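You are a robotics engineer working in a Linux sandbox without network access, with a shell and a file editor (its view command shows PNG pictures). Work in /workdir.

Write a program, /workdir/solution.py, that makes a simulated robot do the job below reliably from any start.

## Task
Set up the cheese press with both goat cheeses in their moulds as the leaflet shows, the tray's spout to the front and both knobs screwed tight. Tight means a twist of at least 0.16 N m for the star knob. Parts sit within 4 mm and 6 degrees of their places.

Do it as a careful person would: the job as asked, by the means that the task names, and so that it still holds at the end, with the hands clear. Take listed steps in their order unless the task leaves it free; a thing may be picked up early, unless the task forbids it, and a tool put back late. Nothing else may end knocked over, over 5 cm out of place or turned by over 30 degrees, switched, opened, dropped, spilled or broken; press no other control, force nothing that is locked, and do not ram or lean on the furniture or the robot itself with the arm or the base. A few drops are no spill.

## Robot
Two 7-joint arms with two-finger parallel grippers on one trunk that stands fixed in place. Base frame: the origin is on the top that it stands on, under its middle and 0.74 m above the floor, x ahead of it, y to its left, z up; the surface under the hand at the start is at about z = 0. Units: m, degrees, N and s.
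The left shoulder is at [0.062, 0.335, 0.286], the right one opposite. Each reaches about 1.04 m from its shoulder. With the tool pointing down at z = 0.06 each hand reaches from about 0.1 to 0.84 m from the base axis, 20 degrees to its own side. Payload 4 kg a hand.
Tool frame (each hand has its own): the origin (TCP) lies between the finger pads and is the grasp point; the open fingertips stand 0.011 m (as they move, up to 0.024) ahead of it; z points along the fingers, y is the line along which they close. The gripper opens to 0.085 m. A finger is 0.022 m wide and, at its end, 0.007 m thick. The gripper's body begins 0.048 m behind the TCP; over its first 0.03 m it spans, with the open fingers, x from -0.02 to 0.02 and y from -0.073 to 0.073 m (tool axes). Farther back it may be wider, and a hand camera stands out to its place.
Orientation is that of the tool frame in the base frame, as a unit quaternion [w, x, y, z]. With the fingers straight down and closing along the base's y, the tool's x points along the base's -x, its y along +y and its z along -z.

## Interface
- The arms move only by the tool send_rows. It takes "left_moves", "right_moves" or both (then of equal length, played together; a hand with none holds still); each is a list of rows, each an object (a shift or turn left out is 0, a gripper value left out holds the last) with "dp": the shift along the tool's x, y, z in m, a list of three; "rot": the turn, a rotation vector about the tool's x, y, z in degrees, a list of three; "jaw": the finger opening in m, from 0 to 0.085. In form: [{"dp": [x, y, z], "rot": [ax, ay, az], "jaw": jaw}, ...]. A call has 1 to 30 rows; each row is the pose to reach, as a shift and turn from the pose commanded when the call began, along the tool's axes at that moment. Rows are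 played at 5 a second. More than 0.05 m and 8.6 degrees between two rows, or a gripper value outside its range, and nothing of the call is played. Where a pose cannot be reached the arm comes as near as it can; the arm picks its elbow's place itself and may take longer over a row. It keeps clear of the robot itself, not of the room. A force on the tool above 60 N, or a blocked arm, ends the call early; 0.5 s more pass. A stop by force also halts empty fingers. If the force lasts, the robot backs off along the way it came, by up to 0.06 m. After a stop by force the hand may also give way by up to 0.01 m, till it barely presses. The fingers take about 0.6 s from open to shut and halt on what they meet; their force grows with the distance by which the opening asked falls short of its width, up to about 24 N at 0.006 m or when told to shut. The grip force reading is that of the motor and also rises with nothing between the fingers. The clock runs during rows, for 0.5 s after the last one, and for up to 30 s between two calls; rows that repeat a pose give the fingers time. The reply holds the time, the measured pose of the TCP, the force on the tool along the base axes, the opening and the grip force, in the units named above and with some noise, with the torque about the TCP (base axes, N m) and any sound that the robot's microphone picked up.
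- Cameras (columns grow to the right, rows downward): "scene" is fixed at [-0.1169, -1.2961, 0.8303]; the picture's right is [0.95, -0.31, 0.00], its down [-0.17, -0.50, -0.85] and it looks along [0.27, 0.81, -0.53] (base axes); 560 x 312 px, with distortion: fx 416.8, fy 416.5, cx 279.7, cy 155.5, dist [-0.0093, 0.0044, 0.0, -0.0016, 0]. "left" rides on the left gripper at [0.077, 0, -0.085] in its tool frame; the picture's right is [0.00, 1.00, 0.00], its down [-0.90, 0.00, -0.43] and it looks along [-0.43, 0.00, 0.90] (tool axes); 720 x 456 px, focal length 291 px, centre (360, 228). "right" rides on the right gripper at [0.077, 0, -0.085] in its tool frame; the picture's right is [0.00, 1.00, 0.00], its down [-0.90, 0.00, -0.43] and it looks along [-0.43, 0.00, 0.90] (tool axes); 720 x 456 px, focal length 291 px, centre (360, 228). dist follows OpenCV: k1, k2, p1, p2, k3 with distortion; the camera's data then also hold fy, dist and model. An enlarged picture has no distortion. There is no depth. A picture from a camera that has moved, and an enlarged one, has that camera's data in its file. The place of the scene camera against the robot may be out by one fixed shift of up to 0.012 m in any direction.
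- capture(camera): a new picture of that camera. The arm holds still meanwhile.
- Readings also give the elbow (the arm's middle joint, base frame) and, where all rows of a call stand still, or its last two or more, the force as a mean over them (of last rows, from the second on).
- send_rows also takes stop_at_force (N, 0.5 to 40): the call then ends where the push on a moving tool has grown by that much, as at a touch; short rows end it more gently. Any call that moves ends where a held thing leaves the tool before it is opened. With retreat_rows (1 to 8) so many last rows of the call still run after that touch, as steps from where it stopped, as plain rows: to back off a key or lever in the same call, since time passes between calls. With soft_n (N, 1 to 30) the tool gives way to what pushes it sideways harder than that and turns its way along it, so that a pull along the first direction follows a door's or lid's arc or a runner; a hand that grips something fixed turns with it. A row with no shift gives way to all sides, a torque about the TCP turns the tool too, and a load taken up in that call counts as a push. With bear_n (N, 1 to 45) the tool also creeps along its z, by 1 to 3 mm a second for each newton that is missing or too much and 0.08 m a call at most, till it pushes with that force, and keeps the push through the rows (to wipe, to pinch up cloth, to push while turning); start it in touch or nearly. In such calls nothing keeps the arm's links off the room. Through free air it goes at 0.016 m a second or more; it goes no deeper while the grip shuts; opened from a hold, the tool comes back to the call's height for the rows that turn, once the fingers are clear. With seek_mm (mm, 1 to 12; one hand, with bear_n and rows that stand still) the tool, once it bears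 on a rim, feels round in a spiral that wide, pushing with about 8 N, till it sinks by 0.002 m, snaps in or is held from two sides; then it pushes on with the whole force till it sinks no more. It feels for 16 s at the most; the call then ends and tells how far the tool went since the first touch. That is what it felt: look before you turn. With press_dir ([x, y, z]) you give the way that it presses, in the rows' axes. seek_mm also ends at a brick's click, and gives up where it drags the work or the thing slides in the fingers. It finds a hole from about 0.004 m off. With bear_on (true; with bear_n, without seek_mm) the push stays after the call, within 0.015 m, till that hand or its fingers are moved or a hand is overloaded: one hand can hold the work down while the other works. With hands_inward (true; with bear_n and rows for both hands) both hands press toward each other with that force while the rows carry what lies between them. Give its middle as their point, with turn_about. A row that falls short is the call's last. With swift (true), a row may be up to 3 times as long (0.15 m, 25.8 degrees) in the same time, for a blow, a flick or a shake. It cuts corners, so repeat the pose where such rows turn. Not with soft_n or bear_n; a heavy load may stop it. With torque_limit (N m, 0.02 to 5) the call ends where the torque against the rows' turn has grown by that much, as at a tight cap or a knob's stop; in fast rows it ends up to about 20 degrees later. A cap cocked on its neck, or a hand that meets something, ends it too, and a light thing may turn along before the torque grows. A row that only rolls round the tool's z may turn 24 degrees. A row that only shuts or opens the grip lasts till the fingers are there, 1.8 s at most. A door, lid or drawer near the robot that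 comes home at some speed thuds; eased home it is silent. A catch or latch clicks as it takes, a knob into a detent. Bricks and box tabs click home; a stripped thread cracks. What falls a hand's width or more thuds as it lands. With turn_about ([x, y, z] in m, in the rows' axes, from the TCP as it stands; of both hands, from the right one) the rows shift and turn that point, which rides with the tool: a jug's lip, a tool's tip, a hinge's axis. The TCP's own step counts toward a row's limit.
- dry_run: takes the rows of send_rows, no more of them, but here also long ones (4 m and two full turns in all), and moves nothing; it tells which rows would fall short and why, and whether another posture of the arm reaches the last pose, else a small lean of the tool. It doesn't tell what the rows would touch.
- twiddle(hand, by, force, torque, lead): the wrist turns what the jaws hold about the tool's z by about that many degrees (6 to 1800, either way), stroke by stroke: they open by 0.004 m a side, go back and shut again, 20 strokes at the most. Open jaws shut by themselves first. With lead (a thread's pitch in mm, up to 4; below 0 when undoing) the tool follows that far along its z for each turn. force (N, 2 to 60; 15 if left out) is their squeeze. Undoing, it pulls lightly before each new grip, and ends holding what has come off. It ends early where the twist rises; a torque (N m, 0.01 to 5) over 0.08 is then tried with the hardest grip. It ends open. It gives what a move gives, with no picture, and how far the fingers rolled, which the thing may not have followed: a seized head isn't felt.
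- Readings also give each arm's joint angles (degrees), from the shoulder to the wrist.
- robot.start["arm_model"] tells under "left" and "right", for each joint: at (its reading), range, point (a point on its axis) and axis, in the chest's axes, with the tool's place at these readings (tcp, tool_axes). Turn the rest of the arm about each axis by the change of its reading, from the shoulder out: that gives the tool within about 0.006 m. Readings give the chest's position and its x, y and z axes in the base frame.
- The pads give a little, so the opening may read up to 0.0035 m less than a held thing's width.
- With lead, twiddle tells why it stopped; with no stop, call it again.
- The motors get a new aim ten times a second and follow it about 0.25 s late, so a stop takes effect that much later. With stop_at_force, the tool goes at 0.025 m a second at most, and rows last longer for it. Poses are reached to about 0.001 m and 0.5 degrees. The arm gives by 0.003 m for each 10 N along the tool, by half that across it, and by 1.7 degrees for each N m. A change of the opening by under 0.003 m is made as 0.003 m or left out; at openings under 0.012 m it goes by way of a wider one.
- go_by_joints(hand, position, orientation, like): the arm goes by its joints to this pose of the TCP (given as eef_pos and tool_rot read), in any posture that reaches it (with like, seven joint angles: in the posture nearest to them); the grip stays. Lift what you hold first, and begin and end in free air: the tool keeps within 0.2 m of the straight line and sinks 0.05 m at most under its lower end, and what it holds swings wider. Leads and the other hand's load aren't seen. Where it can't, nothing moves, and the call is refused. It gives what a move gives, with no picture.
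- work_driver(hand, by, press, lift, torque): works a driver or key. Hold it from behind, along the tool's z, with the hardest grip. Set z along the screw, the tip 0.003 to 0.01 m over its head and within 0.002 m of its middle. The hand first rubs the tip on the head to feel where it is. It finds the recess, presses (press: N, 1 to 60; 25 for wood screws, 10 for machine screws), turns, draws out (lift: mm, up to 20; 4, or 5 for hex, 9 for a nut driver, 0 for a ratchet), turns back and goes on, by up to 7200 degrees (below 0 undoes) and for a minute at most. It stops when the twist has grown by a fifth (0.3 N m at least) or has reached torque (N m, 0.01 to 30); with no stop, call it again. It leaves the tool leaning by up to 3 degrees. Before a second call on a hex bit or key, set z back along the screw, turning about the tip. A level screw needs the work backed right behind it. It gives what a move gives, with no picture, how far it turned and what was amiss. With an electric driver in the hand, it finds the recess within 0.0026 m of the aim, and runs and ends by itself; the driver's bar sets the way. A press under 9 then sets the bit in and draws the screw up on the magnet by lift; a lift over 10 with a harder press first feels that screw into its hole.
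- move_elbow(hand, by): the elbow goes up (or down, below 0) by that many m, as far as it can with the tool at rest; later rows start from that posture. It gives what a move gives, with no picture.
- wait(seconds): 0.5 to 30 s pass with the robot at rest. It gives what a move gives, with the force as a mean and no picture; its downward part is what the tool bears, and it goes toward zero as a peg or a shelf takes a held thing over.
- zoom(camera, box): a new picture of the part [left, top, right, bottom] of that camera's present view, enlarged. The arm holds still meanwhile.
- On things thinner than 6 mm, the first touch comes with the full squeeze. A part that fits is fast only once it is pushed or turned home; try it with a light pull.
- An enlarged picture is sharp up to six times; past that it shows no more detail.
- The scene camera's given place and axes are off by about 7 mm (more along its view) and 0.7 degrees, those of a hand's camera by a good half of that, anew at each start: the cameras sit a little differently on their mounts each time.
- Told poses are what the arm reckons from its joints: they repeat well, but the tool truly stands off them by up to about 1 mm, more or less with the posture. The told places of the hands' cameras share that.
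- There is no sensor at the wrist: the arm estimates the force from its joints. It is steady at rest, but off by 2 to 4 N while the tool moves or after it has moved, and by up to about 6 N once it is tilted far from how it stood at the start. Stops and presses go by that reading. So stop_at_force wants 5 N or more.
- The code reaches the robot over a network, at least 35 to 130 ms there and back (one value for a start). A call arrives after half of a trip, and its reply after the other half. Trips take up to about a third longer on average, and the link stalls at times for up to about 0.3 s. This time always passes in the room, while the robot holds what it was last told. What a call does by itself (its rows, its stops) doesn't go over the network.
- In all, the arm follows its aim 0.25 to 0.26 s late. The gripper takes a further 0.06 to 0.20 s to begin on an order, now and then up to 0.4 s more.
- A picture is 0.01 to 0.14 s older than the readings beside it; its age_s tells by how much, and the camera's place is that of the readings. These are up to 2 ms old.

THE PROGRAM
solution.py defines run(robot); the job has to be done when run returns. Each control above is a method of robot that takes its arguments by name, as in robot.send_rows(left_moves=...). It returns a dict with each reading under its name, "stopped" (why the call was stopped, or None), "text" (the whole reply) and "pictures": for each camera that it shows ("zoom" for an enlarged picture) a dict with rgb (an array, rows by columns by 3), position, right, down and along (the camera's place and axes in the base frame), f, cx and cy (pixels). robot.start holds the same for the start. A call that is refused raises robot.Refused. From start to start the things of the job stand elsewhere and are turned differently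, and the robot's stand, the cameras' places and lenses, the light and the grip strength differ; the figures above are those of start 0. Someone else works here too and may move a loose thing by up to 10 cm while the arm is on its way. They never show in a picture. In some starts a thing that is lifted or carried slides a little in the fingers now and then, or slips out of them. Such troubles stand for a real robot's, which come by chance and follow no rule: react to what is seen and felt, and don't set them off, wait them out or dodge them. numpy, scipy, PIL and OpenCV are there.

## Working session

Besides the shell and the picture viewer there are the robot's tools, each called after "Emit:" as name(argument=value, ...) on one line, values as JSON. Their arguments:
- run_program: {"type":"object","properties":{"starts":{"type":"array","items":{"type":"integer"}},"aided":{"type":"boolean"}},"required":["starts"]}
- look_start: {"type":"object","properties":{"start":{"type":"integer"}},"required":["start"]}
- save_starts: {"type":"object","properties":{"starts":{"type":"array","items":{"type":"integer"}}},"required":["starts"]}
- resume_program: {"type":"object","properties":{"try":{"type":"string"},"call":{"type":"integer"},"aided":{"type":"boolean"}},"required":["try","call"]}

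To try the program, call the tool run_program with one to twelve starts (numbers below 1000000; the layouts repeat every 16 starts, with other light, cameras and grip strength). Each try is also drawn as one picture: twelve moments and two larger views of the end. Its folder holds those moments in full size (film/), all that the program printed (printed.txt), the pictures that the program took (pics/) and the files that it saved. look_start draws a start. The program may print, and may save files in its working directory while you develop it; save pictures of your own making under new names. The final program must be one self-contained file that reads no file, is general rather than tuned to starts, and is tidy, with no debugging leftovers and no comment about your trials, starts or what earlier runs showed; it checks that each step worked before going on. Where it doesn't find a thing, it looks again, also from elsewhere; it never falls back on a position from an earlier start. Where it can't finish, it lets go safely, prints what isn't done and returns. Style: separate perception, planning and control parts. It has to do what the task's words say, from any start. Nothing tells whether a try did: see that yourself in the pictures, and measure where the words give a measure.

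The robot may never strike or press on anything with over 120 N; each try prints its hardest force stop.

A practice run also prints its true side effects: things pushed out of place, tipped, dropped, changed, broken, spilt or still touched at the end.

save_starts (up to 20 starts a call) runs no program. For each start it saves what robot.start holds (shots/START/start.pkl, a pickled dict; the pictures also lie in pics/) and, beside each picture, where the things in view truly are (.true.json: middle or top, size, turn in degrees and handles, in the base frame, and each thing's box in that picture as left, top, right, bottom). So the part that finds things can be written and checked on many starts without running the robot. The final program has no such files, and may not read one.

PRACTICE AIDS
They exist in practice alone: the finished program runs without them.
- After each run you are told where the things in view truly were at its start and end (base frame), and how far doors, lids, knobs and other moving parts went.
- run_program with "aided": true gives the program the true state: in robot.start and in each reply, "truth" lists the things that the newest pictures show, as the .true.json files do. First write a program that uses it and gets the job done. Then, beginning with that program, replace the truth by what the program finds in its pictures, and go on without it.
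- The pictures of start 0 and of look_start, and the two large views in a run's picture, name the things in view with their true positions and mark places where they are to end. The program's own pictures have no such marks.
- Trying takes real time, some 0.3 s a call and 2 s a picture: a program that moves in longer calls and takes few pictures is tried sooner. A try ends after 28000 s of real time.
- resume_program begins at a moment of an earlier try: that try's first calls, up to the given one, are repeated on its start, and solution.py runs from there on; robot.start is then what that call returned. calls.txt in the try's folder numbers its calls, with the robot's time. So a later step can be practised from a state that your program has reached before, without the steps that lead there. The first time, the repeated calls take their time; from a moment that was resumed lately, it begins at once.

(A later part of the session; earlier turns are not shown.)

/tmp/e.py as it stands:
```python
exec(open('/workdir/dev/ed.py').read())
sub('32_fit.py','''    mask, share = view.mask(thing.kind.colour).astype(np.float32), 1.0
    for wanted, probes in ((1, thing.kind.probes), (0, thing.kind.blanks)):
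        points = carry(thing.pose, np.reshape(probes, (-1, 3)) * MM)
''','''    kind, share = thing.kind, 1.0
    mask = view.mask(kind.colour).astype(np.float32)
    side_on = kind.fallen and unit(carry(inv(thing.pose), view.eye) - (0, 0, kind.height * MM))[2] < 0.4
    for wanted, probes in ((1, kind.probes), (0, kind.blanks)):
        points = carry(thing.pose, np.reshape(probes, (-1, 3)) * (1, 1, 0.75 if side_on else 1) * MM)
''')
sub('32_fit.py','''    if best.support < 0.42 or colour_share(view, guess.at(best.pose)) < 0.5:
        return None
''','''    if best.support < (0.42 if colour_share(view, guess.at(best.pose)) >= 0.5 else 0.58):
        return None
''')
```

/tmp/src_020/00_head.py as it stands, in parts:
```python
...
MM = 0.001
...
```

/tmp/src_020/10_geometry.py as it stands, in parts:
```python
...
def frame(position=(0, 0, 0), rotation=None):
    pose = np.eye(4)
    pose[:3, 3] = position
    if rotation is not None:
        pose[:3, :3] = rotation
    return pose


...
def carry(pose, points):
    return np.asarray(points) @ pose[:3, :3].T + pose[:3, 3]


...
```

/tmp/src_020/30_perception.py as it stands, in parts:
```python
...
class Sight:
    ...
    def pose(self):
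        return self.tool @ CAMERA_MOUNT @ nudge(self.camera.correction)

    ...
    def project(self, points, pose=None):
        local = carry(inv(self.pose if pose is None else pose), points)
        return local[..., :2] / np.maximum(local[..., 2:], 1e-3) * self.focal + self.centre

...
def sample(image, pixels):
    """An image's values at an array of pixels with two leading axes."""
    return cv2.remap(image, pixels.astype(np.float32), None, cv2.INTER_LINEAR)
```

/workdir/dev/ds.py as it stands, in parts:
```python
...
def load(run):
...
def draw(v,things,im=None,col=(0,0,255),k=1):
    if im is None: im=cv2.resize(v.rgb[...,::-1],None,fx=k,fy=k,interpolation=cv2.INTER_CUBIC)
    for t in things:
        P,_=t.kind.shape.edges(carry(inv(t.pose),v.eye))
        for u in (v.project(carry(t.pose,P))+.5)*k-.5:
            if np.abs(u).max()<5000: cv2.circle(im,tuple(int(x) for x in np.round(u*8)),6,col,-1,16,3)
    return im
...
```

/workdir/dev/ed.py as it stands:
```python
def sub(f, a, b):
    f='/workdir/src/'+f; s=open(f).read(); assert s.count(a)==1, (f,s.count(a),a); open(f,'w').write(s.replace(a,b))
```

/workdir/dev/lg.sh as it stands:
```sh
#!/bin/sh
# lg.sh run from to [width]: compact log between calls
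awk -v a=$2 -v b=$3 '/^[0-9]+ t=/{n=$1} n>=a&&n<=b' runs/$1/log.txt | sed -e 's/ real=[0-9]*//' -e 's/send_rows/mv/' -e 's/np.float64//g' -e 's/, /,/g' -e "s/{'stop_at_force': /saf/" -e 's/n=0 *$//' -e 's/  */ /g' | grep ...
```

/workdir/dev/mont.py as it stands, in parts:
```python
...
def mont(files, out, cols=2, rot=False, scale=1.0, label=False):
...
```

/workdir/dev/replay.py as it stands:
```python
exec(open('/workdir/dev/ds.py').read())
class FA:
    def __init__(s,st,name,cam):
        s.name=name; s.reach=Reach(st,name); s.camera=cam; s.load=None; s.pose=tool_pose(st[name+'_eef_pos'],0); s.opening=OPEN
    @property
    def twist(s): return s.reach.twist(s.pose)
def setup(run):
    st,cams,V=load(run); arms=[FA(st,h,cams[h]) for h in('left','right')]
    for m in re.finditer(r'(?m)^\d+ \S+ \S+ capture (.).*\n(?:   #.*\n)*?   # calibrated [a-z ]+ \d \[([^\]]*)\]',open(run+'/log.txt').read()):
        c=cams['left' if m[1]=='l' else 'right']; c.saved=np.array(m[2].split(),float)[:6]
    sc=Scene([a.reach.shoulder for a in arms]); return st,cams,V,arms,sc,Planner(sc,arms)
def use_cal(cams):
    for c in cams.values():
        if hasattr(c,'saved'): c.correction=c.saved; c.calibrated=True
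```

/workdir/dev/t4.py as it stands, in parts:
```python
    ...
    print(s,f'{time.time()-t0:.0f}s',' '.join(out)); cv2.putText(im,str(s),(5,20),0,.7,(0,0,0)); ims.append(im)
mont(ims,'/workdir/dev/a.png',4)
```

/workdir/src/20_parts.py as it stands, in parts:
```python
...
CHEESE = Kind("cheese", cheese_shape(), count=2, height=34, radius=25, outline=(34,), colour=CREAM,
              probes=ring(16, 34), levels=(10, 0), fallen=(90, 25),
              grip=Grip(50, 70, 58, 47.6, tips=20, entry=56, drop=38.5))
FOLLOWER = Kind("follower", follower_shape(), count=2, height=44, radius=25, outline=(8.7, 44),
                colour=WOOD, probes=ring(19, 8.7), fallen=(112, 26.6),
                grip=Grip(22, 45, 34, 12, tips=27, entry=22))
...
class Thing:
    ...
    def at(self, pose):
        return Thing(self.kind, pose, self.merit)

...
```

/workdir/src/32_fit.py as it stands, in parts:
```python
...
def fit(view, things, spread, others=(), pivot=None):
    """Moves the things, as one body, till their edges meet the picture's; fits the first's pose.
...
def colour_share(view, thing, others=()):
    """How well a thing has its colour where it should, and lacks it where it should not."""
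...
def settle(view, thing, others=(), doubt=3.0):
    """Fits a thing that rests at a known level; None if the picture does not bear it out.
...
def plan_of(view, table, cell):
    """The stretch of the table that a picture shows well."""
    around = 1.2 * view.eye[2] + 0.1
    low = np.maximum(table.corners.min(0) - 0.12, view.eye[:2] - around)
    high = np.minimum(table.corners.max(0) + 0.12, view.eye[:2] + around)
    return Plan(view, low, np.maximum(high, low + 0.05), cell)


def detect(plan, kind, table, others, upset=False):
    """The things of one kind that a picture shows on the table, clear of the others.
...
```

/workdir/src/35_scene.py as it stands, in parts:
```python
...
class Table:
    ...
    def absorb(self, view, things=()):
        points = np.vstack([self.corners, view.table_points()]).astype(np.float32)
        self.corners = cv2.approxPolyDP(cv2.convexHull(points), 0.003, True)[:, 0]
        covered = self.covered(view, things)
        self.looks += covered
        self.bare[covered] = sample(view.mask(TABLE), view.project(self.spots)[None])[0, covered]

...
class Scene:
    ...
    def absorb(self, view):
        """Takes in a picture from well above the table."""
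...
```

Emit:
run_program(starts=[5,6,9,2], aided=true)

```text
start 5: the program ran to its end; ended at 467 s after 236 calls; force stops 0; side effects: none; picture: runs/022_start5/film.png
truly, at the start (base frame, m): press base middle [0.391, -0.144, 0.076], turned 94.0 degrees; whey tray middle [0.488, 0.105, 0.009], turned -77.0 degrees; drain plate middle [0.249, 0.102, 0.014], turned 124.0 degrees; cheese mould middle [0.26, 0.242, 0.028], turned -86.0 degrees; fresh goat cheese middle [0.366, -0.619, 0.027], turned -36.0 degrees; wooden follower middle [0.603, -0.426, 0.022], turned 20.0 degrees; cheese mould middle [0.467, 0.252, 0.028], turned -68.0 degrees; fresh goat cheese middle [0.444, -0.557, 0.027], turned -58.0 degrees; wooden follower middle [0.411, -0.319, 0.022], turned 165.0 degrees; press beam middle [0.163, -0.151, 0.009], turned 107.0 degrees; star knob middle [0.258, -0.272, 0.009], turned -145.0 degrees; star knob middle [0.422, -0.45, 0.009], turned -29.0 degrees; leaflet middle [0.684, 0.118, 0.133], turned -92.0 degrees
truly, at the end (base frame, m): press base middle [0.391, -0.144, 0.076], turned 94.0 degrees; whey tray middle [0.488, 0.105, 0.009], turned -77.0 degrees; drain plate middle [0.249, 0.102, 0.014], turned 124.0 degrees; cheese mould middle [0.26, 0.242, 0.028], turned -86.0 degrees; fresh goat cheese middle [0.366, -0.619, 0.027], turned -36.0 degrees; wooden follower middle [0.358, 0.158, 0.022], turned 34.0 degrees; cheese mould middle [0.45, 0.31, 0.028], turned -108.0 degrees; wooden follower middle [0.411, -0.319, 0.022], turned 165.0 degrees; press beam middle [0.163, -0.151, 0.009], turned 107.0 degrees; star knob middle [0.24, -0.049, 0.009], turned 45.0 degrees; star knob middle [0.422, -0.45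, 0.009], turned -29.0 degrees
mould stood [(False, 0.71), (False, 0.77)]
cheese the cheese is no longer there
follower stood [(False, 0.78), (False, 0.69)]
knob stood [(False, 0.88), (False, 0.87)]
setbacks: ['62:mould is not in fingers as it should be', '120:cheese is no longer there', '130:cheese is no longer there', '160:follower is no longer there']

start 6: the program ran to its end; ended at 438 s after 219 calls; force stops 0; side effects: none; picture: runs/022_start6/film.png
truly, at the start (base frame, m): press base middle [0.392, 0.122, 0.076], turned -133.0 degrees; whey tray middle [0.567, 0.244, 0.009], turned -139.0 degrees; drain plate middle [0.475, 0.417, 0.014], turned -39.0 degrees; cheese mould middle [0.624, 0.472, 0.028], turned -130.0 degrees; wooden follower middle [0.268, -0.196, 0.022], turned -139.0 degrees; cheese mould middle [0.692, 0.378, 0.028], turned 179.0 degrees; fresh goat cheese middle [0.121, -0.169, 0.027], turned -142.0 degrees; wooden follower middle [0.527, 0.08, 0.022], turned 46.0 degrees; press beam middle [0.322, 0.287, 0.009], turned -161.0 degrees; star knob middle [0.204, 0.042, 0.009], turned -137.0 degrees; star knob middle [0.212, -0.104, 0.009], turned -164.0 degrees
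truly, at the end (base frame, m): press base middle [0.392, 0.122, 0.076], turned -133.0 degrees; whey tray middle [0.567, 0.244, 0.009], turned -139.0 degrees; drain plate middle [0.475, 0.417, 0.014], turned -39.0 degrees; cheese mould middle [0.624, 0.472, 0.028], turned -130.0 degrees; fresh goat cheese middle [0.361, -0.073, 0.017], turned 129.0 degrees; wooden follower middle [0.268, -0.196, 0.022], turned -139.0 degrees; cheese mould middle [0.516, 0.605, 0.028], turned 60.0 degrees; fresh goat cheese middle [0.121, -0.169, 0.027], turned -142.0 degrees; wooden follower middle [0.527, 0.08, 0.022], turned 46.0 degrees; press beam middle [0.322, 0.287, 0.009], turned -161.0 degrees; star knob middle [0.204, 0.042, 0.009], turned -137.0 degrees; star knob middle [0.18, -0.05, 0.009], turned 180.0 degrees; small cheese board middle [0.094, -0.134, 0.005], turned -142.0 degrees
mould stood [(False, 0.71), (False, 0.78)]
cheese there is no room to put the cheese down
follower no follower was found within reach
knob not laid
outer knob the left arm fell short of a pose
setbacks: ['109:cheese is no longer there', '141:tside); commanded pose is now measured one', '142:there is no room to put cheese down', '174:no follower was found within reach', '198:no follower was found within reach']

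start 9: the program ran to its end; ended at 534 s after 267 calls; force stops 0; side effects: none; picture: runs/022_start9/film.png
truly, at the start (base frame, m): press base middle [0.386, -0.122, 0.076], turned -89.0 degrees; whey tray middle [0.482, 0.102, 0.009], turned 99.0 degrees; drain plate middle [0.192, -0.001, 0.014], turned 148.0 degrees; cheese mould middle [0.329, 0.183, 0.028], turned -60.0 degrees; fresh goat cheese middle [0.292, -0.544, 0.027], turned -97.0 degrees; wooden follower middle [0.528, -0.261, 0.022], turned -72.0 degrees; cheese mould middle [0.484, 0.251, 0.028], turned -119.0 degrees; fresh goat cheese middle [0.381, -0.555, 0.027], turned -97.0 degrees; wooden follower middle [0.18, -0.268, 0.022], turned -177.0 degrees; press beam middle [0.262, -0.219, 0.009], turned 91.0 degrees; star knob middle [0.391, -0.312, 0.009], turned -121.0 degrees; star knob middle [0.416, -0.396, 0.009], turned -162.0 degrees; leaflet middle [0.668, 0.14, 0.133], turned -90.0 degrees
truly, at the end (base frame, m): press base middle [0.386, -0.122, 0.076], turned -89.0 degrees; whey tray middle [0.482, 0.102, 0.009], turned 99.0 degrees; drain plate middle [0.192, -0.001, 0.014], turned 148.0 degrees; cheese mould middle [0.45, 0.4, 0.028], turned 120.0 degrees; fresh goat cheese middle [0.292, -0.544, 0.027], turned -97.0 degrees; wooden follower middle [0.528, -0.261, 0.022], turned -72.0 degrees; cheese mould middle [0.484, 0.251, 0.028], turned -119.0 degrees; fresh goat cheese middle [0.354, -0.678, 0.025], turned -90.0 degrees; wooden follower middle [0.525, -0.377, 0.018], turned -72.0 degrees; press beam middle [0.262, -0.219, 0.009], turned 91.0 degrees; star knob middle [0.391, -0.312, 0.009], turned -121.0 degrees; star knob middle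 [0.39, -0.41, 0.009], turned 45.0 degrees; small cheese board middle [0.336, -0.549, 0.005], turned -97.0 degrees
mould stood [(False, 0.68), (False, 0.69)]
cheese the cheese is no longer there
follower no follower was found within reach
knob stood [(False, 0.83), (False, 0.82)]
setbacks: ['58:mould is no longer there', '78:mould is not in fingers as it should be', '139:cheese is no longer there', '148:cheese is no longer there', '197:no follower was found within reach', '223:no follower was found within reach']

start 2: the program ran to its end; ended at 457 s after 230 calls; force stops 0; side effects: none; picture: runs/022_start2/film.png
truly, at the start (base frame, m): press base middle [0.296, -0.069, 0.076], turned -164.0 degrees; whey tray middle [0.423, 0.158, 0.009], turned -76.0 degrees; drain plate middle [0.21, 0.15, 0.014], turned 155.0 degrees; cheese mould middle [0.287, 0.321, 0.028], turned -85.0 degrees; fresh goat cheese middle [0.213, -0.513, 0.027], turned -95.0 degrees; wooden follower middle [0.482, -0.014, 0.022], turned -66.0 degrees; cheese mould middle [0.443, 0.321, 0.028], turned -57.0 degrees; fresh goat cheese middle [0.285, -0.498, 0.027], turned -95.0 degrees; wooden follower middle [0.496, -0.141, 0.022], turned -171.0 degrees; press beam middle [0.175, -0.286, 0.009], turned 69.0 degrees; star knob middle [0.406, -0.296, 0.009], turned -109.0 degrees; star knob middle [0.277, -0.242, 0.009], turned -120.0 degrees; leaflet middle [0.653, 0.132, 0.133], turned -94.0 degrees
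truly, at the end (base frame, m): press base middle [0.296, -0.069, 0.076], turned -164.0 degrees; whey tray middle [0.423, 0.158, 0.009], turned -76.0 degrees; drain plate middle [0.21, 0.15, 0.014], turned 155.0 degrees; cheese mould middle [0.287, 0.321, 0.028], turned -85.0 degrees; fresh goat cheese middle [0.27, -0.65, 0.017], turned 100.0 degrees; wooden follower middle [0.441, 0.015, 0.022], turned -67.0 degrees; cheese mould middle [0.031, -0.139, 0.028], turned 79.0 degrees; fresh goat cheese middle [0.285, -0.498, 0.027], turned -95.0 degrees; wooden follower middle [0.51, -0.141, 0.022], turned -171.0 degrees; press beam middle [0.175, -0.286, 0.009], turned 69.0 degrees; star knob middle [0.406, -0.296, 0.009], turned -109.0 degrees; star knob middle [0.39, -0.41, 0.009], turned -120.0 degrees; small cheese board middle [0.258, -0.517, 0.005], turned -95.0 degrees
mould stood [(False, 0.66), (False, 0.79)]
cheese stood [(False, 0.7), (False, 0.77)]
follower not laid
knob stood [(False, 0.81), (False, 0.8)]
setbacks: ['81:mould is not in fingers as it should be', '86:there is no room to put mould down', '151:follower is no longer there']
```

```bash
cd /workdir && sed -i "s#'src/32_fit.py'#'32_fit.py'#" /tmp/e.py && python3 /tmp/e.py && grep -n side_on src/32_fit.py; cat > /tmp/sl.sh <<'E'
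#!/bin/sh
# compact log with short scene lines (only the kind asked)
/workdir/dev/lg.sh $1 $2 $3 2000 | python3 -c "
import sys,re
for l in sys.stdin:
    if '# scene' in l: l=' # scene '+' '.join(re.findall(r\"\('(?:$4)[^)]*\)\",l))+'\n'
    if '# press' in l: continue
    print(l[:170].rstrip())
"
E
chmod +x /tmp/sl.sh; /tmp/sl.sh 022_start5 106 162 'chee|foll'
```

```text
124:    side_on = kind.fallen and unit(carry(inv(thing.pose), view.eye) - (0, 0, kind.height * MM))[2] < 0.4
126:        points = carry(thing.pose, np.reshape(probes, (-1, 3)) * (1, 1, 0.75 if side_on else 1) * MM)
106 t=225.5 mv r n=3 p=[441.3,-547.4,68.1] F=[-0.9,1.2,-6.6] T=-0.03 w=0.0496 g=7.4 j=[-9,43,-10,130,98,50,-167]
107 t=225.5 capture r
 # held cheese [0.81,0.82,0.81] 0.88 1.0 [-0.3 0.01 0.42] [ 0.03 -0. 0.1 ]
109 t=232.3 mv r n=28 p=[429.9,-733.2,211.9] F=[-0.7,1.6,-1.3] T=-0.01 w=0.0496 g=7.1 j=[-80,52,-23,66,-26,83,-65]
110 t=235.1 mv r n=11 p=[558.3,-602.8,43.3] F=[-1.0,1.6,1.1] T=-0.07 w=0.0492 g=7.6 j=[-67,63,-27,83,-31,49,-60]
111 t=236.4 mv r n=2 p=[558.2,-602.6,43.2] F=[-0.9,2.1,1.4] T=-0.06 w=0.0701 g=0.0 j=[-67,63,-27,83,-31,49,-60]
112 t=238.6 mv r n=8 p=[446.6,-717.1,192.6] F=[0.5,1.2,0.1] T=-0.14 w=0.0701 g=0.0 j=[-79,52,-24,69,-26,78,-64]
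 # LAID cheese [ 570. -590.]
114 t=243.2 mv r n=20 p=[570.8,-590.5,199.5] F=[0.3,-1.5,-0.6] T=-0.09 w=0.0852 g=0.0 j=[-41,44,-30,67,21,74,-14]
115 t=243.2 capture r
 # scene ('chee',365,-618,0,0.61) ('foll',602,-425,0,0.79) ('foll',409,-319,0,0.55) ('chee_',584,-576,-134,0.73)
117 t=251.1 mv r n=21 p=[389.5,-778.5,206.3] F=[0.7,1.8,1.3] T=-0.06 w=0.0701 g=0.1 j=[-86,62,-26,53,-26,94,-62]
118 t=251.1 capture r
 # scene ('foll',602,-425,0,0.79) ('foll',409,-319,0,0.55) ('chee_',584,-576,-134,0.73) ('chee',366,-620,0,0.61)
119 t=255.4 mv r n=10 p=[560.8,-600.8,81.5] F=[-1.5,1.2,2.2] T=-0.12 w=0.0701 g=0.2 j=[-71,64,-31,82,-33,54,-57]
120 t=255.4 capture r
 # SETBACK the cheese is no longer there
121 t=256.7 mv r n=2 p=[560.7,-601.1,81.4] F=[-1.2,0.7,1.3] T=-0.13 w=0.084 g=0.1 j=[-71,64,-31,81,-33,55,-57]
122 t=258.8 mv r n=8 p=[438.0,-728.2,206.3] F=[1.2,2.5,1.4] T=0.11 w=0.084 g=0.1 j=[-83,57,-28,64,-28,84,-63]
123 t=258.8 capture r
 # scene ('foll',602,-425,0,0.79) ('foll',409,-319,0,0.55) ('chee',366,-620,0,0.61) ('chee_',571,-592,-134,0.49)
125 t=261.9 mv r n=1 p=[438.3,-727.9,206.2] F=[1.3,2.4,1.4] T=0.13 w=0.0701 g=0.1 j=[-83,57,-28,64,-28,84,-62]
126 t=268.2 mv r n=29 p=[383.0,-782.1,205.9] F=[0.9,2.2,1.0] T=-0.08 w=0.0701 g=0.0 j=[-98,75,-73,53,13,90,96]
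127 t=269.4 mv r n=3 p=[397.6,-767.9,191.8] F=[-0.7,1.6,1.3] T=0.0 w=0.0701 g=0.1 j=[-98,76,-74,57,15,87,94]
128 t=269.4 capture r
 # scene ('chee',366,-620,0,0.81) ('chee_',586,-576,-136,0.76) ('chee_',553,-609,45,0.55) ('foll',410,-319,0,0.81) ('foll',603,-425,0,0.79)
129 t=275.9 mv r n=10 p=[561.1,-599.7,82.8] F=[-1.2,2.1,0.5] T=-0.15 w=0.0701 g=0.0 j=[-85,80,-68,83,17,47,85]
130 t=275.9 capture r
 # SETBACK the cheese is no longer there
131 t=277.4 mv r n=2 p=[561.1,-599.7,83.3] F=[-1.1,1.9,0.0] T=-0.04 w=0.084 g=0.1 j=[-85,80,-68,83,17,47,85]
132 t=279.4 mv r n=7 p=[450.6,-707.4,191.0] F=[-0.8,1.8,0.5] T=-0.26 w=0.084 g=0.2 j=[-97,74,-75,70,14,73,88]
133 t=279.4 capture r
 # scene ('chee',366,-620,0,0.81) ('foll',410,-319,0,0.81) ('foll',603,-425,0,0.79) ('chee_',585,-576,-135,0.76) ('chee_',555,-606,44,0.5)
134 t=285.6 move_elbow r n=0 {'by': 0.3} p=[451.0,-707.7,190.9] F=[-0.5,0.9,1.6] T=-0.05 w=0.084 g=0.0 j=[-70,52,-1,72,-48,87,130] right hand out of reach,approached as f
136 t=288.2 mv r n=10 p=[460.2,-507.3,191.9] F=[-0.7,1.2,-0.7] T=-0.1 w=0.0451 g=0.1 j=[-58,25,-5,120,-63,50,132]
137 t=288.2 capture r
 # scene ('chee',366,-620,0,0.81) ('foll',411,-319,0,0.86) ('foll',603,-425,0,0.72) ('chee_',585,-576,-135,0.76) ('chee_',555,-606,44,0.5)
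138 t=291.0 mv r n=8 p=[593.3,-431.3,68.1] F=[-1.4,2.0,-0.3] T=0.06 w=0.0451 g=0.1 j=[-41,46,-14,115,-95,30,154]
139 t=291.0 capture r
 # settle follower 0.79 [ 602.9 -425.6 0. ] 0.0 [-0.2 -0.3]
140 t=292.1 mv r n=2 p=[592.1,-432.7,67.9] F=[-1.1,2.3,-0.1] T=-0.03 w=0.0451 g=0.1 j=[-41,46,-14,115,-95,30,154]
141 t=294.7 mv r n=10 saf8} p=[592.9,-431.2,39.8] F=[-1.2,1.9,0.3] T=-0.14 w=0.0451 g=0.1 j=[-41,50,-13,115,-100,31,160]
142 t=295.6 mv r n=2 p=[592.2,-432.3,39.9] F=[-0.9,1.6,0.4] T=-0.02 w=0.0451 g=0.0 j=[-40,50,-12,115,-102,31,162]
143 t=296.6 mv r n=2 p=[593.1,-431.1,39.4] F=[-1.3,1.2,-1.0] T=-0.21 w=0.0451 g=0.0 j=[-40,50,-12,115,-101,31,162]
144 t=297.6 mv r n=2 p=[592.4,-431.7,39.7] F=[-1.2,1.7,-0.7] T=-0.16 w=0.0451 g=0.0 j=[-40,50,-12,115,-102,31,162]
145 t=298.9 mv r n=2 p=[592.4,-431.8,39.7] F=[-1.2,1.7,-0.7] T=-0.15 w=0.0216 g=28.9 j=[-40,50,-12,115,-102,31,162]
146 t=300.1 mv r n=3 p=[592.5,-431.9,64.9] F=[0.6,1.0,-0.9] T=-0.03 w=0.0216 g=29.6 j=[-42,47,-14,115,-97,29,156]
147 t=300.1 capture r
 # held follower [0.57,0.61,0.61] 0.65 0.75 [ 0.55 -0.03 -0.7 ] [ 0.03 -0.22 0.07]
149 t=307.2 mv r n=30 p=[549.4,-250.2,214.4] F=[-1.5,2.1,-5.2] T=0.0 w=0.0216 g=29.6 j=[36,40,3,86,43,78,52]
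150 t=310.0 mv r n=11 p=[595.4,-423.5,45.4] F=[-2.1,1.9,-3.1] T=0.2 w=0.0216 g=29.0 j=[21,54,11,97,58,46,42]
151 t=311.4 mv r n=2 p=[595.3,-423.3,45.4] F=[-2.1,1.8,-3.0] T=0.19 w=0.0456 g=0.0 j=[21,54,11,97,58,46,42]
152 t=313.6 mv r n=8 p=[554.7,-272.8,192.7] F=[-1.9,1.7,-4.5] T=0.03 w=0.0456 g=0.1 j=[34,40,3,89,45,73,51]
 # LAID follower [ 600. -440.]
154 t=318.4 mv r n=21 p=[599.7,-440.5,199.3] F=[0.1,0.4,-0.2] T=-0.08 w=0.0852 g=0.1 j=[-3,38,16,74,-10,70,8]
155 t=318.4 capture r
 # scene ('chee',366,-620,0,0.81) ('foll',411,-319,0,0.86) ('chee_',585,-576,-135,0.76) ('chee_',555,-606,44,0.5) ('foll_',601,-450,102,0.86)
157 t=325.9 mv r n=21 p=[556.3,-240.5,191.8] F=[-2.6,2.4,-3.4] T=0.06 w=0.0451 g=0.0 j=[36,44,3,82,42,79,51]
158 t=325.9 capture r
 # scene ('chee',366,-620,0,0.81) ('foll',411,-319,0,0.86) ('chee_',585,-576,-135,0.76) ('chee_',555,-606,44,0.5) ('foll_',601,-450,102,0.86)
159 t=330.4 mv r n=9 p=[592.6,-413.3,77.8] F=[-2.0,1.4,-3.2] T=0.02 w=0.0451 g=0.0 j=[21,52,9,94,53,53,46]
160 t=330.4 capture r
 # SETBACK the follower is no longer there
161 t=331.8 mv r n=2 p=[592.6,-413.4,78.0] F=[-1.8,1.5,-3.4] T=0.02 w=0.0592 g=0.0 j=[21,51,9,94,53,53,46]
162 t=333.7 mv r n=7 p=[567.6,-293.4,191.6] F=[-1.8,1.8,-4.3] T=-0.08 w=0.0592 g=0.2 j=[31,42,4,86,44,74,52]
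```

```bash
cd /workdir && cat > /tmp/v1.py <<'E'
exec(open('/workdir/dev/replay.py').read())
ims=[]
for a in sys.argv[1:]:
    run,ns=a.split(':'); run='runs/'+run
    st,cams,V=load(run)
    for n in map(int,ns.split(',')):
        n=max(k for k in V if k<=n)
        im=V[n].rgb[...,::-1].copy(); cv2.putText(im,f'{run[5:]} {n}',(5,20),0,0.6,(0,255,255),2); ims.append(im)
mont(ims,'/workdir/dev/a.png',3 if len(ims)>4 else 2,scale=0.75 if len(ims)>4 else 1)
E
python3 /tmp/v1.py 022_start5:120,130,160 022_start6:109 022_start9:58,139,148 022_start2:151 022_start9:170
```

```text
(no output)
```

View /workdir/dev/a.png

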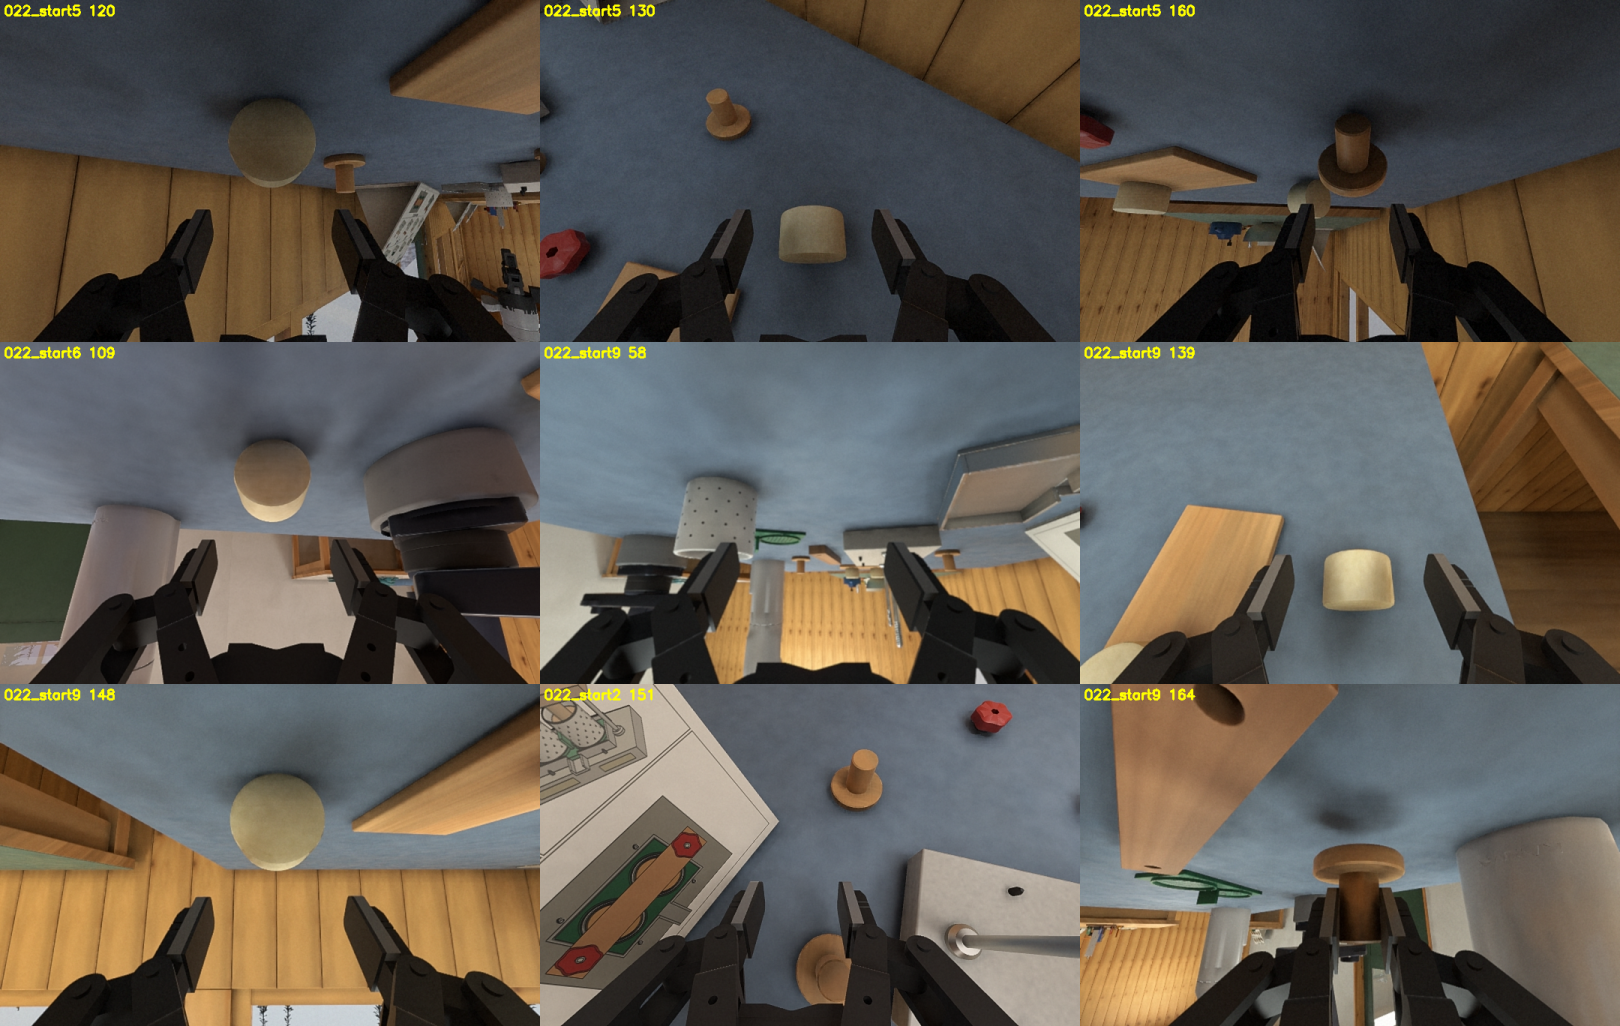

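```bash
cd /workdir && sed -n 1,110p src/10_geometry.py; cat > /tmp/v2.py <<'E'
exec(open('/workdir/dev/replay.py').read())
ims=[]
for run,n0,n1,kind in (('022_start5',115,120,CHEESE),('022_start5',115,130,CHEESE),('022_start5',155,160,FOLLOWER),('022_start6',104,109,CHEESE),('022_start9',134,139,CHEESE),('022_start9',134,148,CHEESE)):
    st,cams,V,arms,sc,P=setup('runs/'+run); use_cal(cams)
    n0=max(k for k in V if k<=n0)
    for k in sorted(V)[:8]+[n0]: sc.table.absorb(V[k])
    f=detect(plan_of(V[n0],sc.table,0.003),kind,sc.table,[],True)
    print(run,n0,[(t.lying,(t.pose[:3,3]*1000).round(),round(t.merit,2)) for t in f])
    t=[t for t in f if t.lying][0]; v=V[n1]
    pivot=frame(carry(t.pose,(0,0,kind.height/2*MM)))
    r=fit(v,[t],(3,3,.6,.15,.15,np.degrees(3/kind.radius)),[],pivot)
    p=carry(r.pose,np.array(kind.probes)*MM)
    print('   ',round(r.support,2),round(r.visible,2),colour_share(v,t.at(r.pose)),sample(v.tint,v.project(p)[None])[0].mean(0), settle(v,t) is not None)
    im=draw(v,[t],k=2); draw(v,[t.at(r.pose)],im,(0,255,0),2); ims.append(im[200:750,470:1000])
mont(ims,'/workdir/dev/a.png',3)
E
python3 /tmp/v2.py
```

```text
# ----------------------------------------------------------------------------
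# Geometry
# ----------------------------------------------------------------------------

def frame(position=(0, 0, 0), rotation=None):
    pose = np.eye(4)
    pose[:3, 3] = position
    if rotation is not None:
        pose[:3, :3] = rotation
    return pose


def turn(vector):
    """Rotation matrix of a rotation vector in degrees."""
    return cv2.Rodrigues(np.radians(np.array(vector, float)))[0]


def turn_between(first, second):
    """Rotation vector, in degrees and in the axes of `first`, that leads to `second`."""
    return Rotation.from_matrix(first[:3, :3].T @ second[:3, :3]).as_rotvec(degrees=True)


def blend(first, second, share):
    return frame(first[:3, 3] + share * (second[:3, 3] - first[:3, 3]),
                 first[:3, :3] @ turn(share * turn_between(first, second)))


def upright(x=0.0, y=0.0, z=0.0, yaw=0.0):
    return frame((x, y, z), turn((0, 0, yaw)))


def nudge(six):
    """Small rigid motion from a shift in mm and a rotation vector in degrees."""
    return frame(np.array(six[:3]) * MM, turn(six[3:]))


def shifted(pose, shift):
    return frame(shift) @ pose


def raised(pose, height):
    return shifted(pose, (0, 0, height))


def at_height(pose, z):
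    return raised(pose, z - pose[2, 3])


def withdrawn(pose, z):
    """A tool's pose taken to another height: straight up or, if it is tilted, along its fingers."""
    way = pose[:3, 2] if tilted(pose) else np.array([0, 0, 1])
    return shifted(pose, way * (z - pose[2, 3]) / way[2])


def carry(pose, points):
    return np.asarray(points) @ pose[:3, :3].T + pose[:3, 3]


def wrap(angle, period=360.0):
    return (angle + period / 2) % period - period / 2


def yaw_of(pose):
    """Turn about the vertical, read from the y axis so that it serves parts and tools alike."""
    return np.degrees(np.arctan2(-pose[0, 1], pose[1, 1]))


def lean_of(pose):
    return np.degrees(np.arccos(np.clip(pose[2, 2], -1, 1)))


def tilted(tool):
    return lean_of(tool) < 173


def levelled(pose, z):
    return upright(*pose[:2, 3], z, yaw_of(pose))


def gap(first, second):
    """Level distance between two poses."""
    return norm(first[:2, 3] - second[:2, 3])


def unit(vectors):
    return vectors / (norm(vectors, axis=-1, keepdims=True) + 1e-12)


def tool_pose(position, yaw):
    """Pose of a tool that points straight down."""
    return frame(position, turn((0, 0, yaw)) @ np.diag([-1.0, 1.0, -1.0]))


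class Shape:
    """The edges and solids of a part in its own frame. Built in mm, kept in m."""

    def __init__(self, spacing=2.0):
        self.spacing = spacing
        self.points = np.zeros((0, 3))
        self.tangents = np.zeros((0, 3))
        self.blocks = []
        self.drums = []

    def curve(self, points):
        points = np.array(points, float)
        self.points = np.vstack([self.points, (points[1:] + points[:-1]) / 2 * MM])
        self.tangents = np.vstack([self.tangents, unit(np.diff(points, axis=0))])

    def line(self, start, end):
        count = max(3, int(norm(np.subtract(end, start)) / self.spacing))
022_start5 115 [(np.True_, array([ 560., -601.,   25.]), np.float64(0.73))]
    0.68 1.0 0.375 [ 0.78  0.09 -0.3 ] False
022_start5 115 [(np.True_, array([ 560., -601.,   25.]), np.float64(0.73))]
    0.7 1.0 0.875 [0.62 0.07 0.25] True
022_start5 155 [(np.True_, array([ 601., -450.,   27.]), np.float64(0.86)), (np.False_, array([ 409., -318.,    0.]), np.float64(0.86))]
    0.74 1.0 0.125 [ 1.22  0.07 -1.19] False
022_start6 102 [(np.True_, array([ 73., 108.,  25.]), np.float64(0.75)), (np.False_, array([ 121., -169.,   10.]), np.float64(0.73))]
    0.76 1.0 0.375 [ 0.59  0.03 -0.45] False
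022_start9 132 [(np.True_, array([ 371., -678.,   25.]), np.float64(0.79)), (np.False_, array([ 292., -545.,   10.]), np.float64(0.69))]
    0.61 1.0 1.0 [0.64 0.07 0.01] True
022_start9 132 [(np.True_, array([ 371., -678.,   25.]), np.float64(0.79)), (np.False_, array([ 292., -545.,   10.]), np.float64(0.69))]
    0.75 1.0 0.99938965 [ 0.62  0.08 -0.02] True
```

View /workdir/dev/a.png

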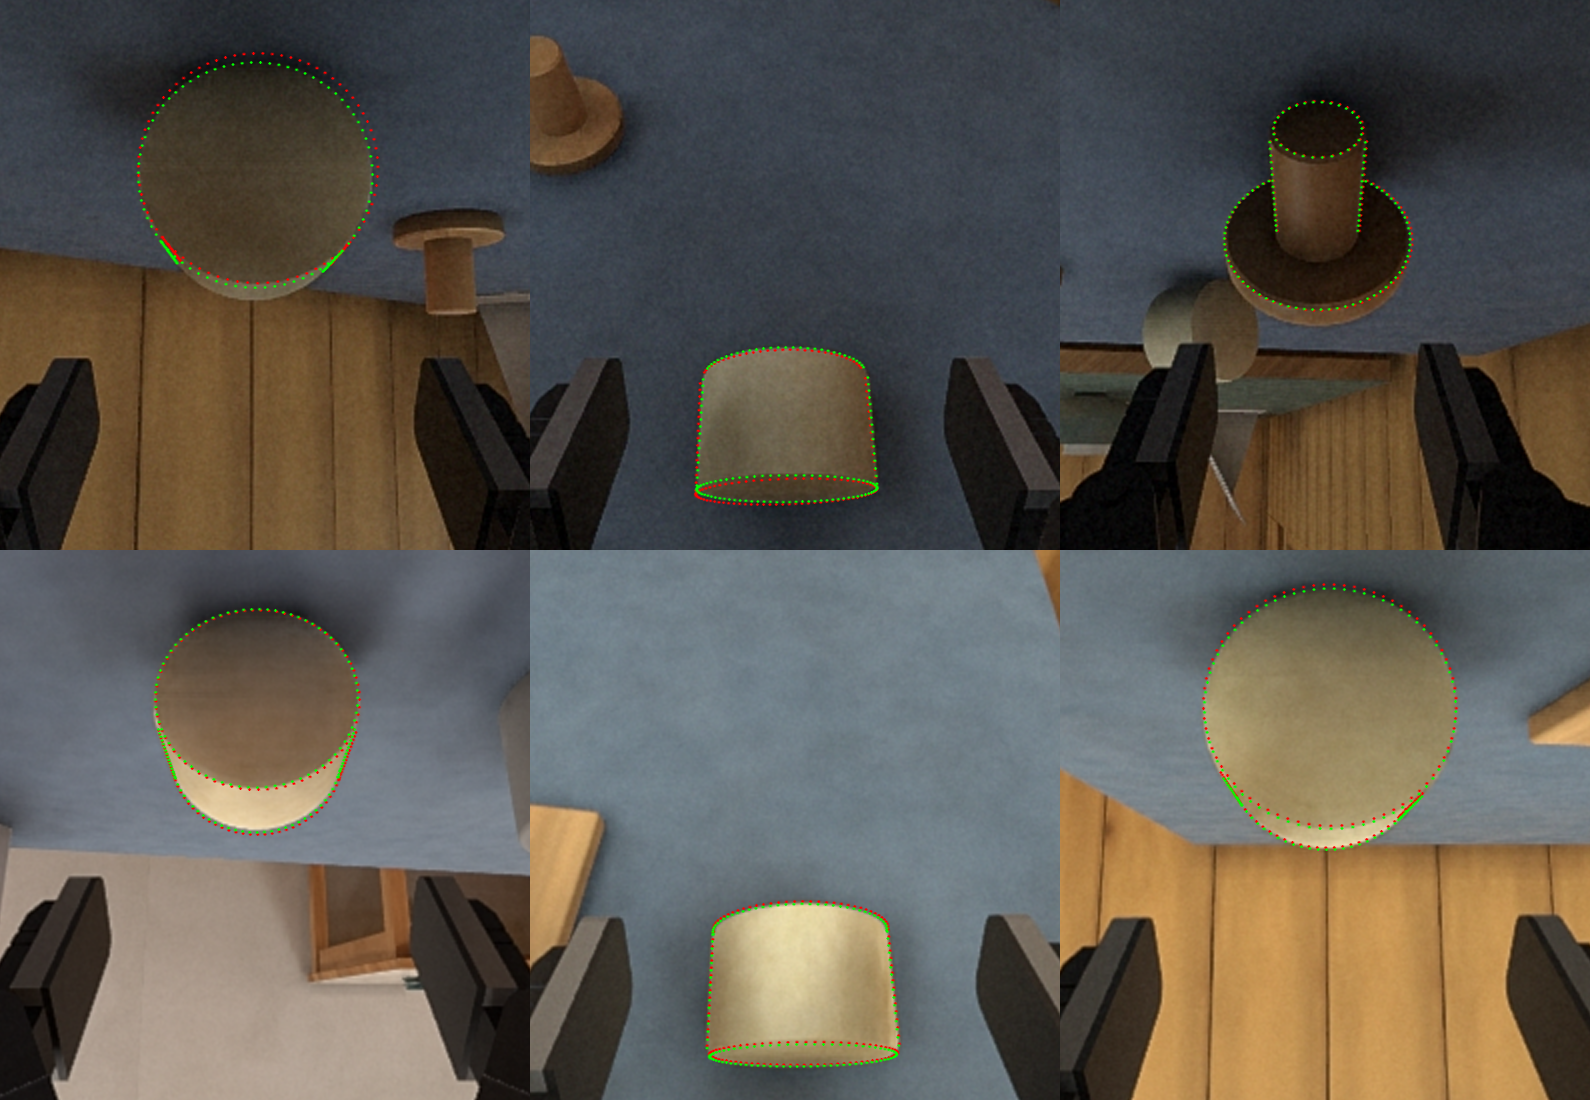

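```bash
cd /workdir && /tmp/sl.sh 022_start9 130 140 'chee' | grep '#'; echo; /tmp/sl.sh 022_start9 165 200 'foll' | grep -E '#' | head -14; echo; /tmp/sl.sh 022_start6 128 176 'chee|foll' | cut -c1-250 | head -50; grep -n "^141 " runs/022_start6/log.txt | cut -c1-600
```

```text
 # scene ('chee_',371,-678,-180,0.79) ('chee',292,-545,0,0.69)
 # scene ('chee_',371,-678,-180,0.79) ('chee',290,-544,0,0.71) ('chee_',324,-679,0,0.52)
 # SETBACK the cheese is no longer there

 # LAID follower [ 540. -380.]
 # scene ('foll',527,-261,0,0.73) ('foll_',554,-374,-179,0.49)
 # scene ('foll',528,-261,0,0.75) ('foll_',554,-375,-176,0.5)
 # scene ('foll',528,-261,0,0.75) ('foll_',554,-375,-176,0.5)
 # scene ('foll',528,-261,0,0.75) ('foll_',554,-375,-176,0.5)
 # scene ('foll',528,-261,0,0.89)
 # scene ('foll',528,-261,0,0.89)
 # scene ('foll',528,-261,0,0.89)
 # scene ('foll',528,-261,0,0.89)
 # scene ('foll',528,-261,0,0.89)
 # SETBACK no follower was found within reach

128 t=257.8 capture r
 # settle cheese 0.59 [103.1 90.2 25. ] 148.9 [ 0.3 -0.3]
129 t=258.9 mv r n=2 p=[77.5,105.9,87.9] F=[-0.7,-1.2,2.6] T=0.05 w=0.07 g=0.1 j=[82,49,-32,90,41,74,19]
130 t=262.5 mv r n=15 saf8} p=[78.0,105.3,37.1] F=[1.3,1.3,4.6] T=-0.26 w=0.07 g=0.0 j=[83,53,-30,92,44,68,15]
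131 t=263.4 mv r n=2 p=[78.1,106.2,37.3] F=[1.1,1.1,4.4] T=-0.23 w=0.07 g=0.1 j=[83,53,-30,92,44,68,15]
132 t=264.4 mv r n=2 p=[77.1,105.6,37.9] F=[0.9,0.6,4.4] T=-0.15 w=0.07 g=0.0 j=[83,54,-30,91,44,69,15]
133 t=265.3 mv r n=2 p=[78.2,105.4,37.1] F=[1.7,0.0,2.2] T=-0.19 w=0.07 g=0.1 j=[83,53,-30,92,44,68,15]
134 t=267.0 mv r n=2 p=[78.2,105.4,37.2] F=[1.8,-0.1,2.3] T=-0.18 w=0.0487 g=2.9 j=[83,53,-30,92,44,68,15]
135 t=268.1 mv r n=3 p=[77.5,105.3,62.4] F=[-0.7,-0.7,2.4] T=-0.07 w=0.0487 g=2.9 j=[82,51,-31,92,43,71,17]
136 t=268.1 capture r
 # held cheese [0.77,0.78,0.78] 0.9 1.0 [-0.53 0.11 1.46] [-0.03 0.91 -0.19]
138 t=271.5 mv l n=11 p=[315.6,284.9,419.6] F=[-1.4,0.2,-0.3] T=0.07 w=0.084 g=0.1 j=[29,-8,16,93,2,95,-3]
140 t=278.0 mv r n=26 p=[313.8,-147.7,214.8] F=[-0.3,-1.5,-1.3] T=-0.42 w=0.0487 g=2.8 j=[-45,51,-58,114,-17,62,122] the right upper arm leant on something,up to 126 N ha
141 t=279.6 mv r n=5 p=[267.5,-103.4,216.0] F=[0.8,-0.9,0.6] T=-0.27 w=0.0487 g=2.7 j=[-37,39,-62,120,-18,53,114] hardest press of base,trunk or arm so far: 113 N stops s
 # SETBACK the right arm was stopped: stopped in row 24 (right hand): the arm was blocked (upper arm on something outside); the commanded pose is now the measured one
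142 t=282.9 move_elbow r n=0 {'by': 0.3} p=[267.7,-103.7,216.0] F=[0.5,-1.2,0.3] T=-0.18 w=0.0487 g=3.3 j=[6,23,1,122,-44,72,147] right hand out of reach,approached as fa
 # no way right False [ 61. 80. 209.] -144
 # no way right False [ 31. 80. 209.] -146
 # SETBACK there is no room to put the cheese down
144 t=288.8 mv r n=22 p=[479.0,-69.0,215.9] F=[0.2,0.0,-0.2] T=-0.14 w=0.0487 g=2.9 j=[38,52,20,50,-14,108,3] hardest press of base,trunk or arm so far: 113 N stops so fa
145 t=291.2 mv r n=9 p=[397.1,-106.1,47.0] F=[0.3,-0.8,2.7] T=-0.13 w=0.0487 g=3.0 j=[42,53,20,85,-17,74,8] hardest press of base,trunk or arm so far: 113 N stops so far:
146 t=292.3 mv r n=2 p=[397.0,-106.2,46.9] F=[0.6,-0.8,2.6] T=-0.14 w=0.0484 g=14.0 j=[42,53,20,85,-17,74,8] hardest press of base,trunk or arm so far: 113 N stops so far
147 t=294.3 mv r n=7 p=[467.5,-74.1,191.9] F=[1.7,-1.8,-1.0] T=-0.26 w=0.0484 g=13.6 j=[38,51,20,57,-14,103,4] hardest press of base,trunk or arm so far: 113 N stops so f
 # LAID follower [ 390. -110.]
149 t=296.5 mv r n=8 p=[389.6,-109.5,199.6] F=[-0.4,-0.3,5.8] T=-0.17 w=0.0848 g=0.2 j=[52,20,25,106,-10,57,10] heard: thud hardest press of base,trunk or arm so far: 113
150 t=296.5 capture r
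 # scene ('foll',527,81,0,0.78) ('foll',268,-196,0,0.8) ('chee',361,-73,0,0.76) ('chee',122,-169,0,0.73)
152 t=302.2 mv l n=10 p=[421.0,212.8,359.5] F=[-2.9,-1.6,1.0] T=0.28 w=0.084 g=0.1 j=[29,9,14,87,-2,84,3] hardest press of base,trunk or arm so far: 113 N stops so far: 1
153 t=302.2 capture l
 # scene ('foll',527,81,0,0.79) ('foll',268,-196,0,0.8) ('chee',361,-72,0,0.67) ('chee',122,-169,0,0.73)
155 t=310.5 mv r n=18 p=[269.8,-177.3,359.6] F=[0.9,-0.7,2.8] T=-0.1 w=0.0848 g=0.0 j=[59,-8,19,104,3,84,56] hardest press of base,trunk or arm so far: 113 N stops so far
156 t=310.5 capture r
 # scene ('foll',527,81,0,0.79) ('chee',360,-74,0,0.75) ('chee',121,-170,0,0.64) ('foll',268,-197,0,0.77)
158 t=318.6 mv l n=12 p=[307.0,249.8,359.5] F=[-1.8,-0.3,-0.4] T=0.27 w=0.084 g=0.1 j=[30,-8,10,104,1,84,58] hardest press of base,trunk or arm so far: 113 N stops so far
159 t=318.6 capture l
 # scene ('foll',527,81,0,0.79) ('chee',360,-74,0,0.75) ('chee',121,-170,0,0.64) ('foll',268,-197,0,0.77)
161 t=324.4 mv l n=13 p=[536.4,484.0,358.6] F=[-3.6,-0.5,0.2] T=0.17 w=0.084 g=0.1 j=[-2,27,29,64,-13,92,130] hardest press of base,trunk or arm so far: 113 N stops so fa
162 t=324.4 capture l
 # scene ('foll',527,81,0,0.79) ('chee',360,-74,0,0.75) ('chee',121,-170,0,0.64) ('foll',268,-197,0,0.77)
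164 t=330.3 mv r n=10 p=[421.0,-212.5,360.5] F=[1.2,-0.9,1.9] T=-0.17 w=0.0851 g=0.2 j=[45,9,33,88,-5,84,126] hardest press of base,trunk or arm so far: 113 N stops so fa
165 t=330.3 capture r
 # scene ('foll',528,80,0,0.82) ('chee',361,-73,0,0.8) ('chee',121,-170,0,0.64) ('foll',268,-196,0,0.73)
167 t=337.8 mv l n=8 p=[421.3,447.4,361.1] F=[-2.7,-2.1,-0.8] T=0.21 w=0.084 g=0.1 j=[5,10,28,87,-4,85,125] hardest press of base,trunk or arm so far: 113 N stops so far:
168 t=337.8 capture l
 # scene ('foll',528,80,0,0.82) ('chee',361,-73,0,0.8) ('chee',121,-170,0,0.64) ('foll',268,-196,0,0.73)
170 t=343.6 mv r n=10 p=[213.0,-119.1,360.6] F=[0.6,-0.5,2.0] T=-0.25 w=0.0848 g=0.1 j=[64,-7,8,103,1,84,59] hardest press of base,trunk or arm so far: 113 N stops so far
171 t=343.6 capture r
 # scene ('foll',527,79,0,0.81) ('chee',361,-73,0,0.73) ('chee',121,-169,0,0.66) ('foll',268,-197,0,0.74)
173 t=352.0 mv r n=20 p=[318.0,-331.2,359.7] F=[1.9,0.5,1.6] T=-0.16 w=0.0848 g=0.1 j=[30,-9,26,104,4,84,-6] hardest press of base,trunk or arm so far: 113 N stops so far
174 t=352.0 capture r
206:141 t=279.6 real=719 send_rows r n=5  p=[267.5, -103.4, 216.0] F=[0.8, -0.9, 0.6] T=-0.27 w=0.0487 g=2.7 j=[-37, 39, -62, 120, -18, 53, 114] hardest press of base, trunk or arm so far: 113 N stops so far: 1
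```

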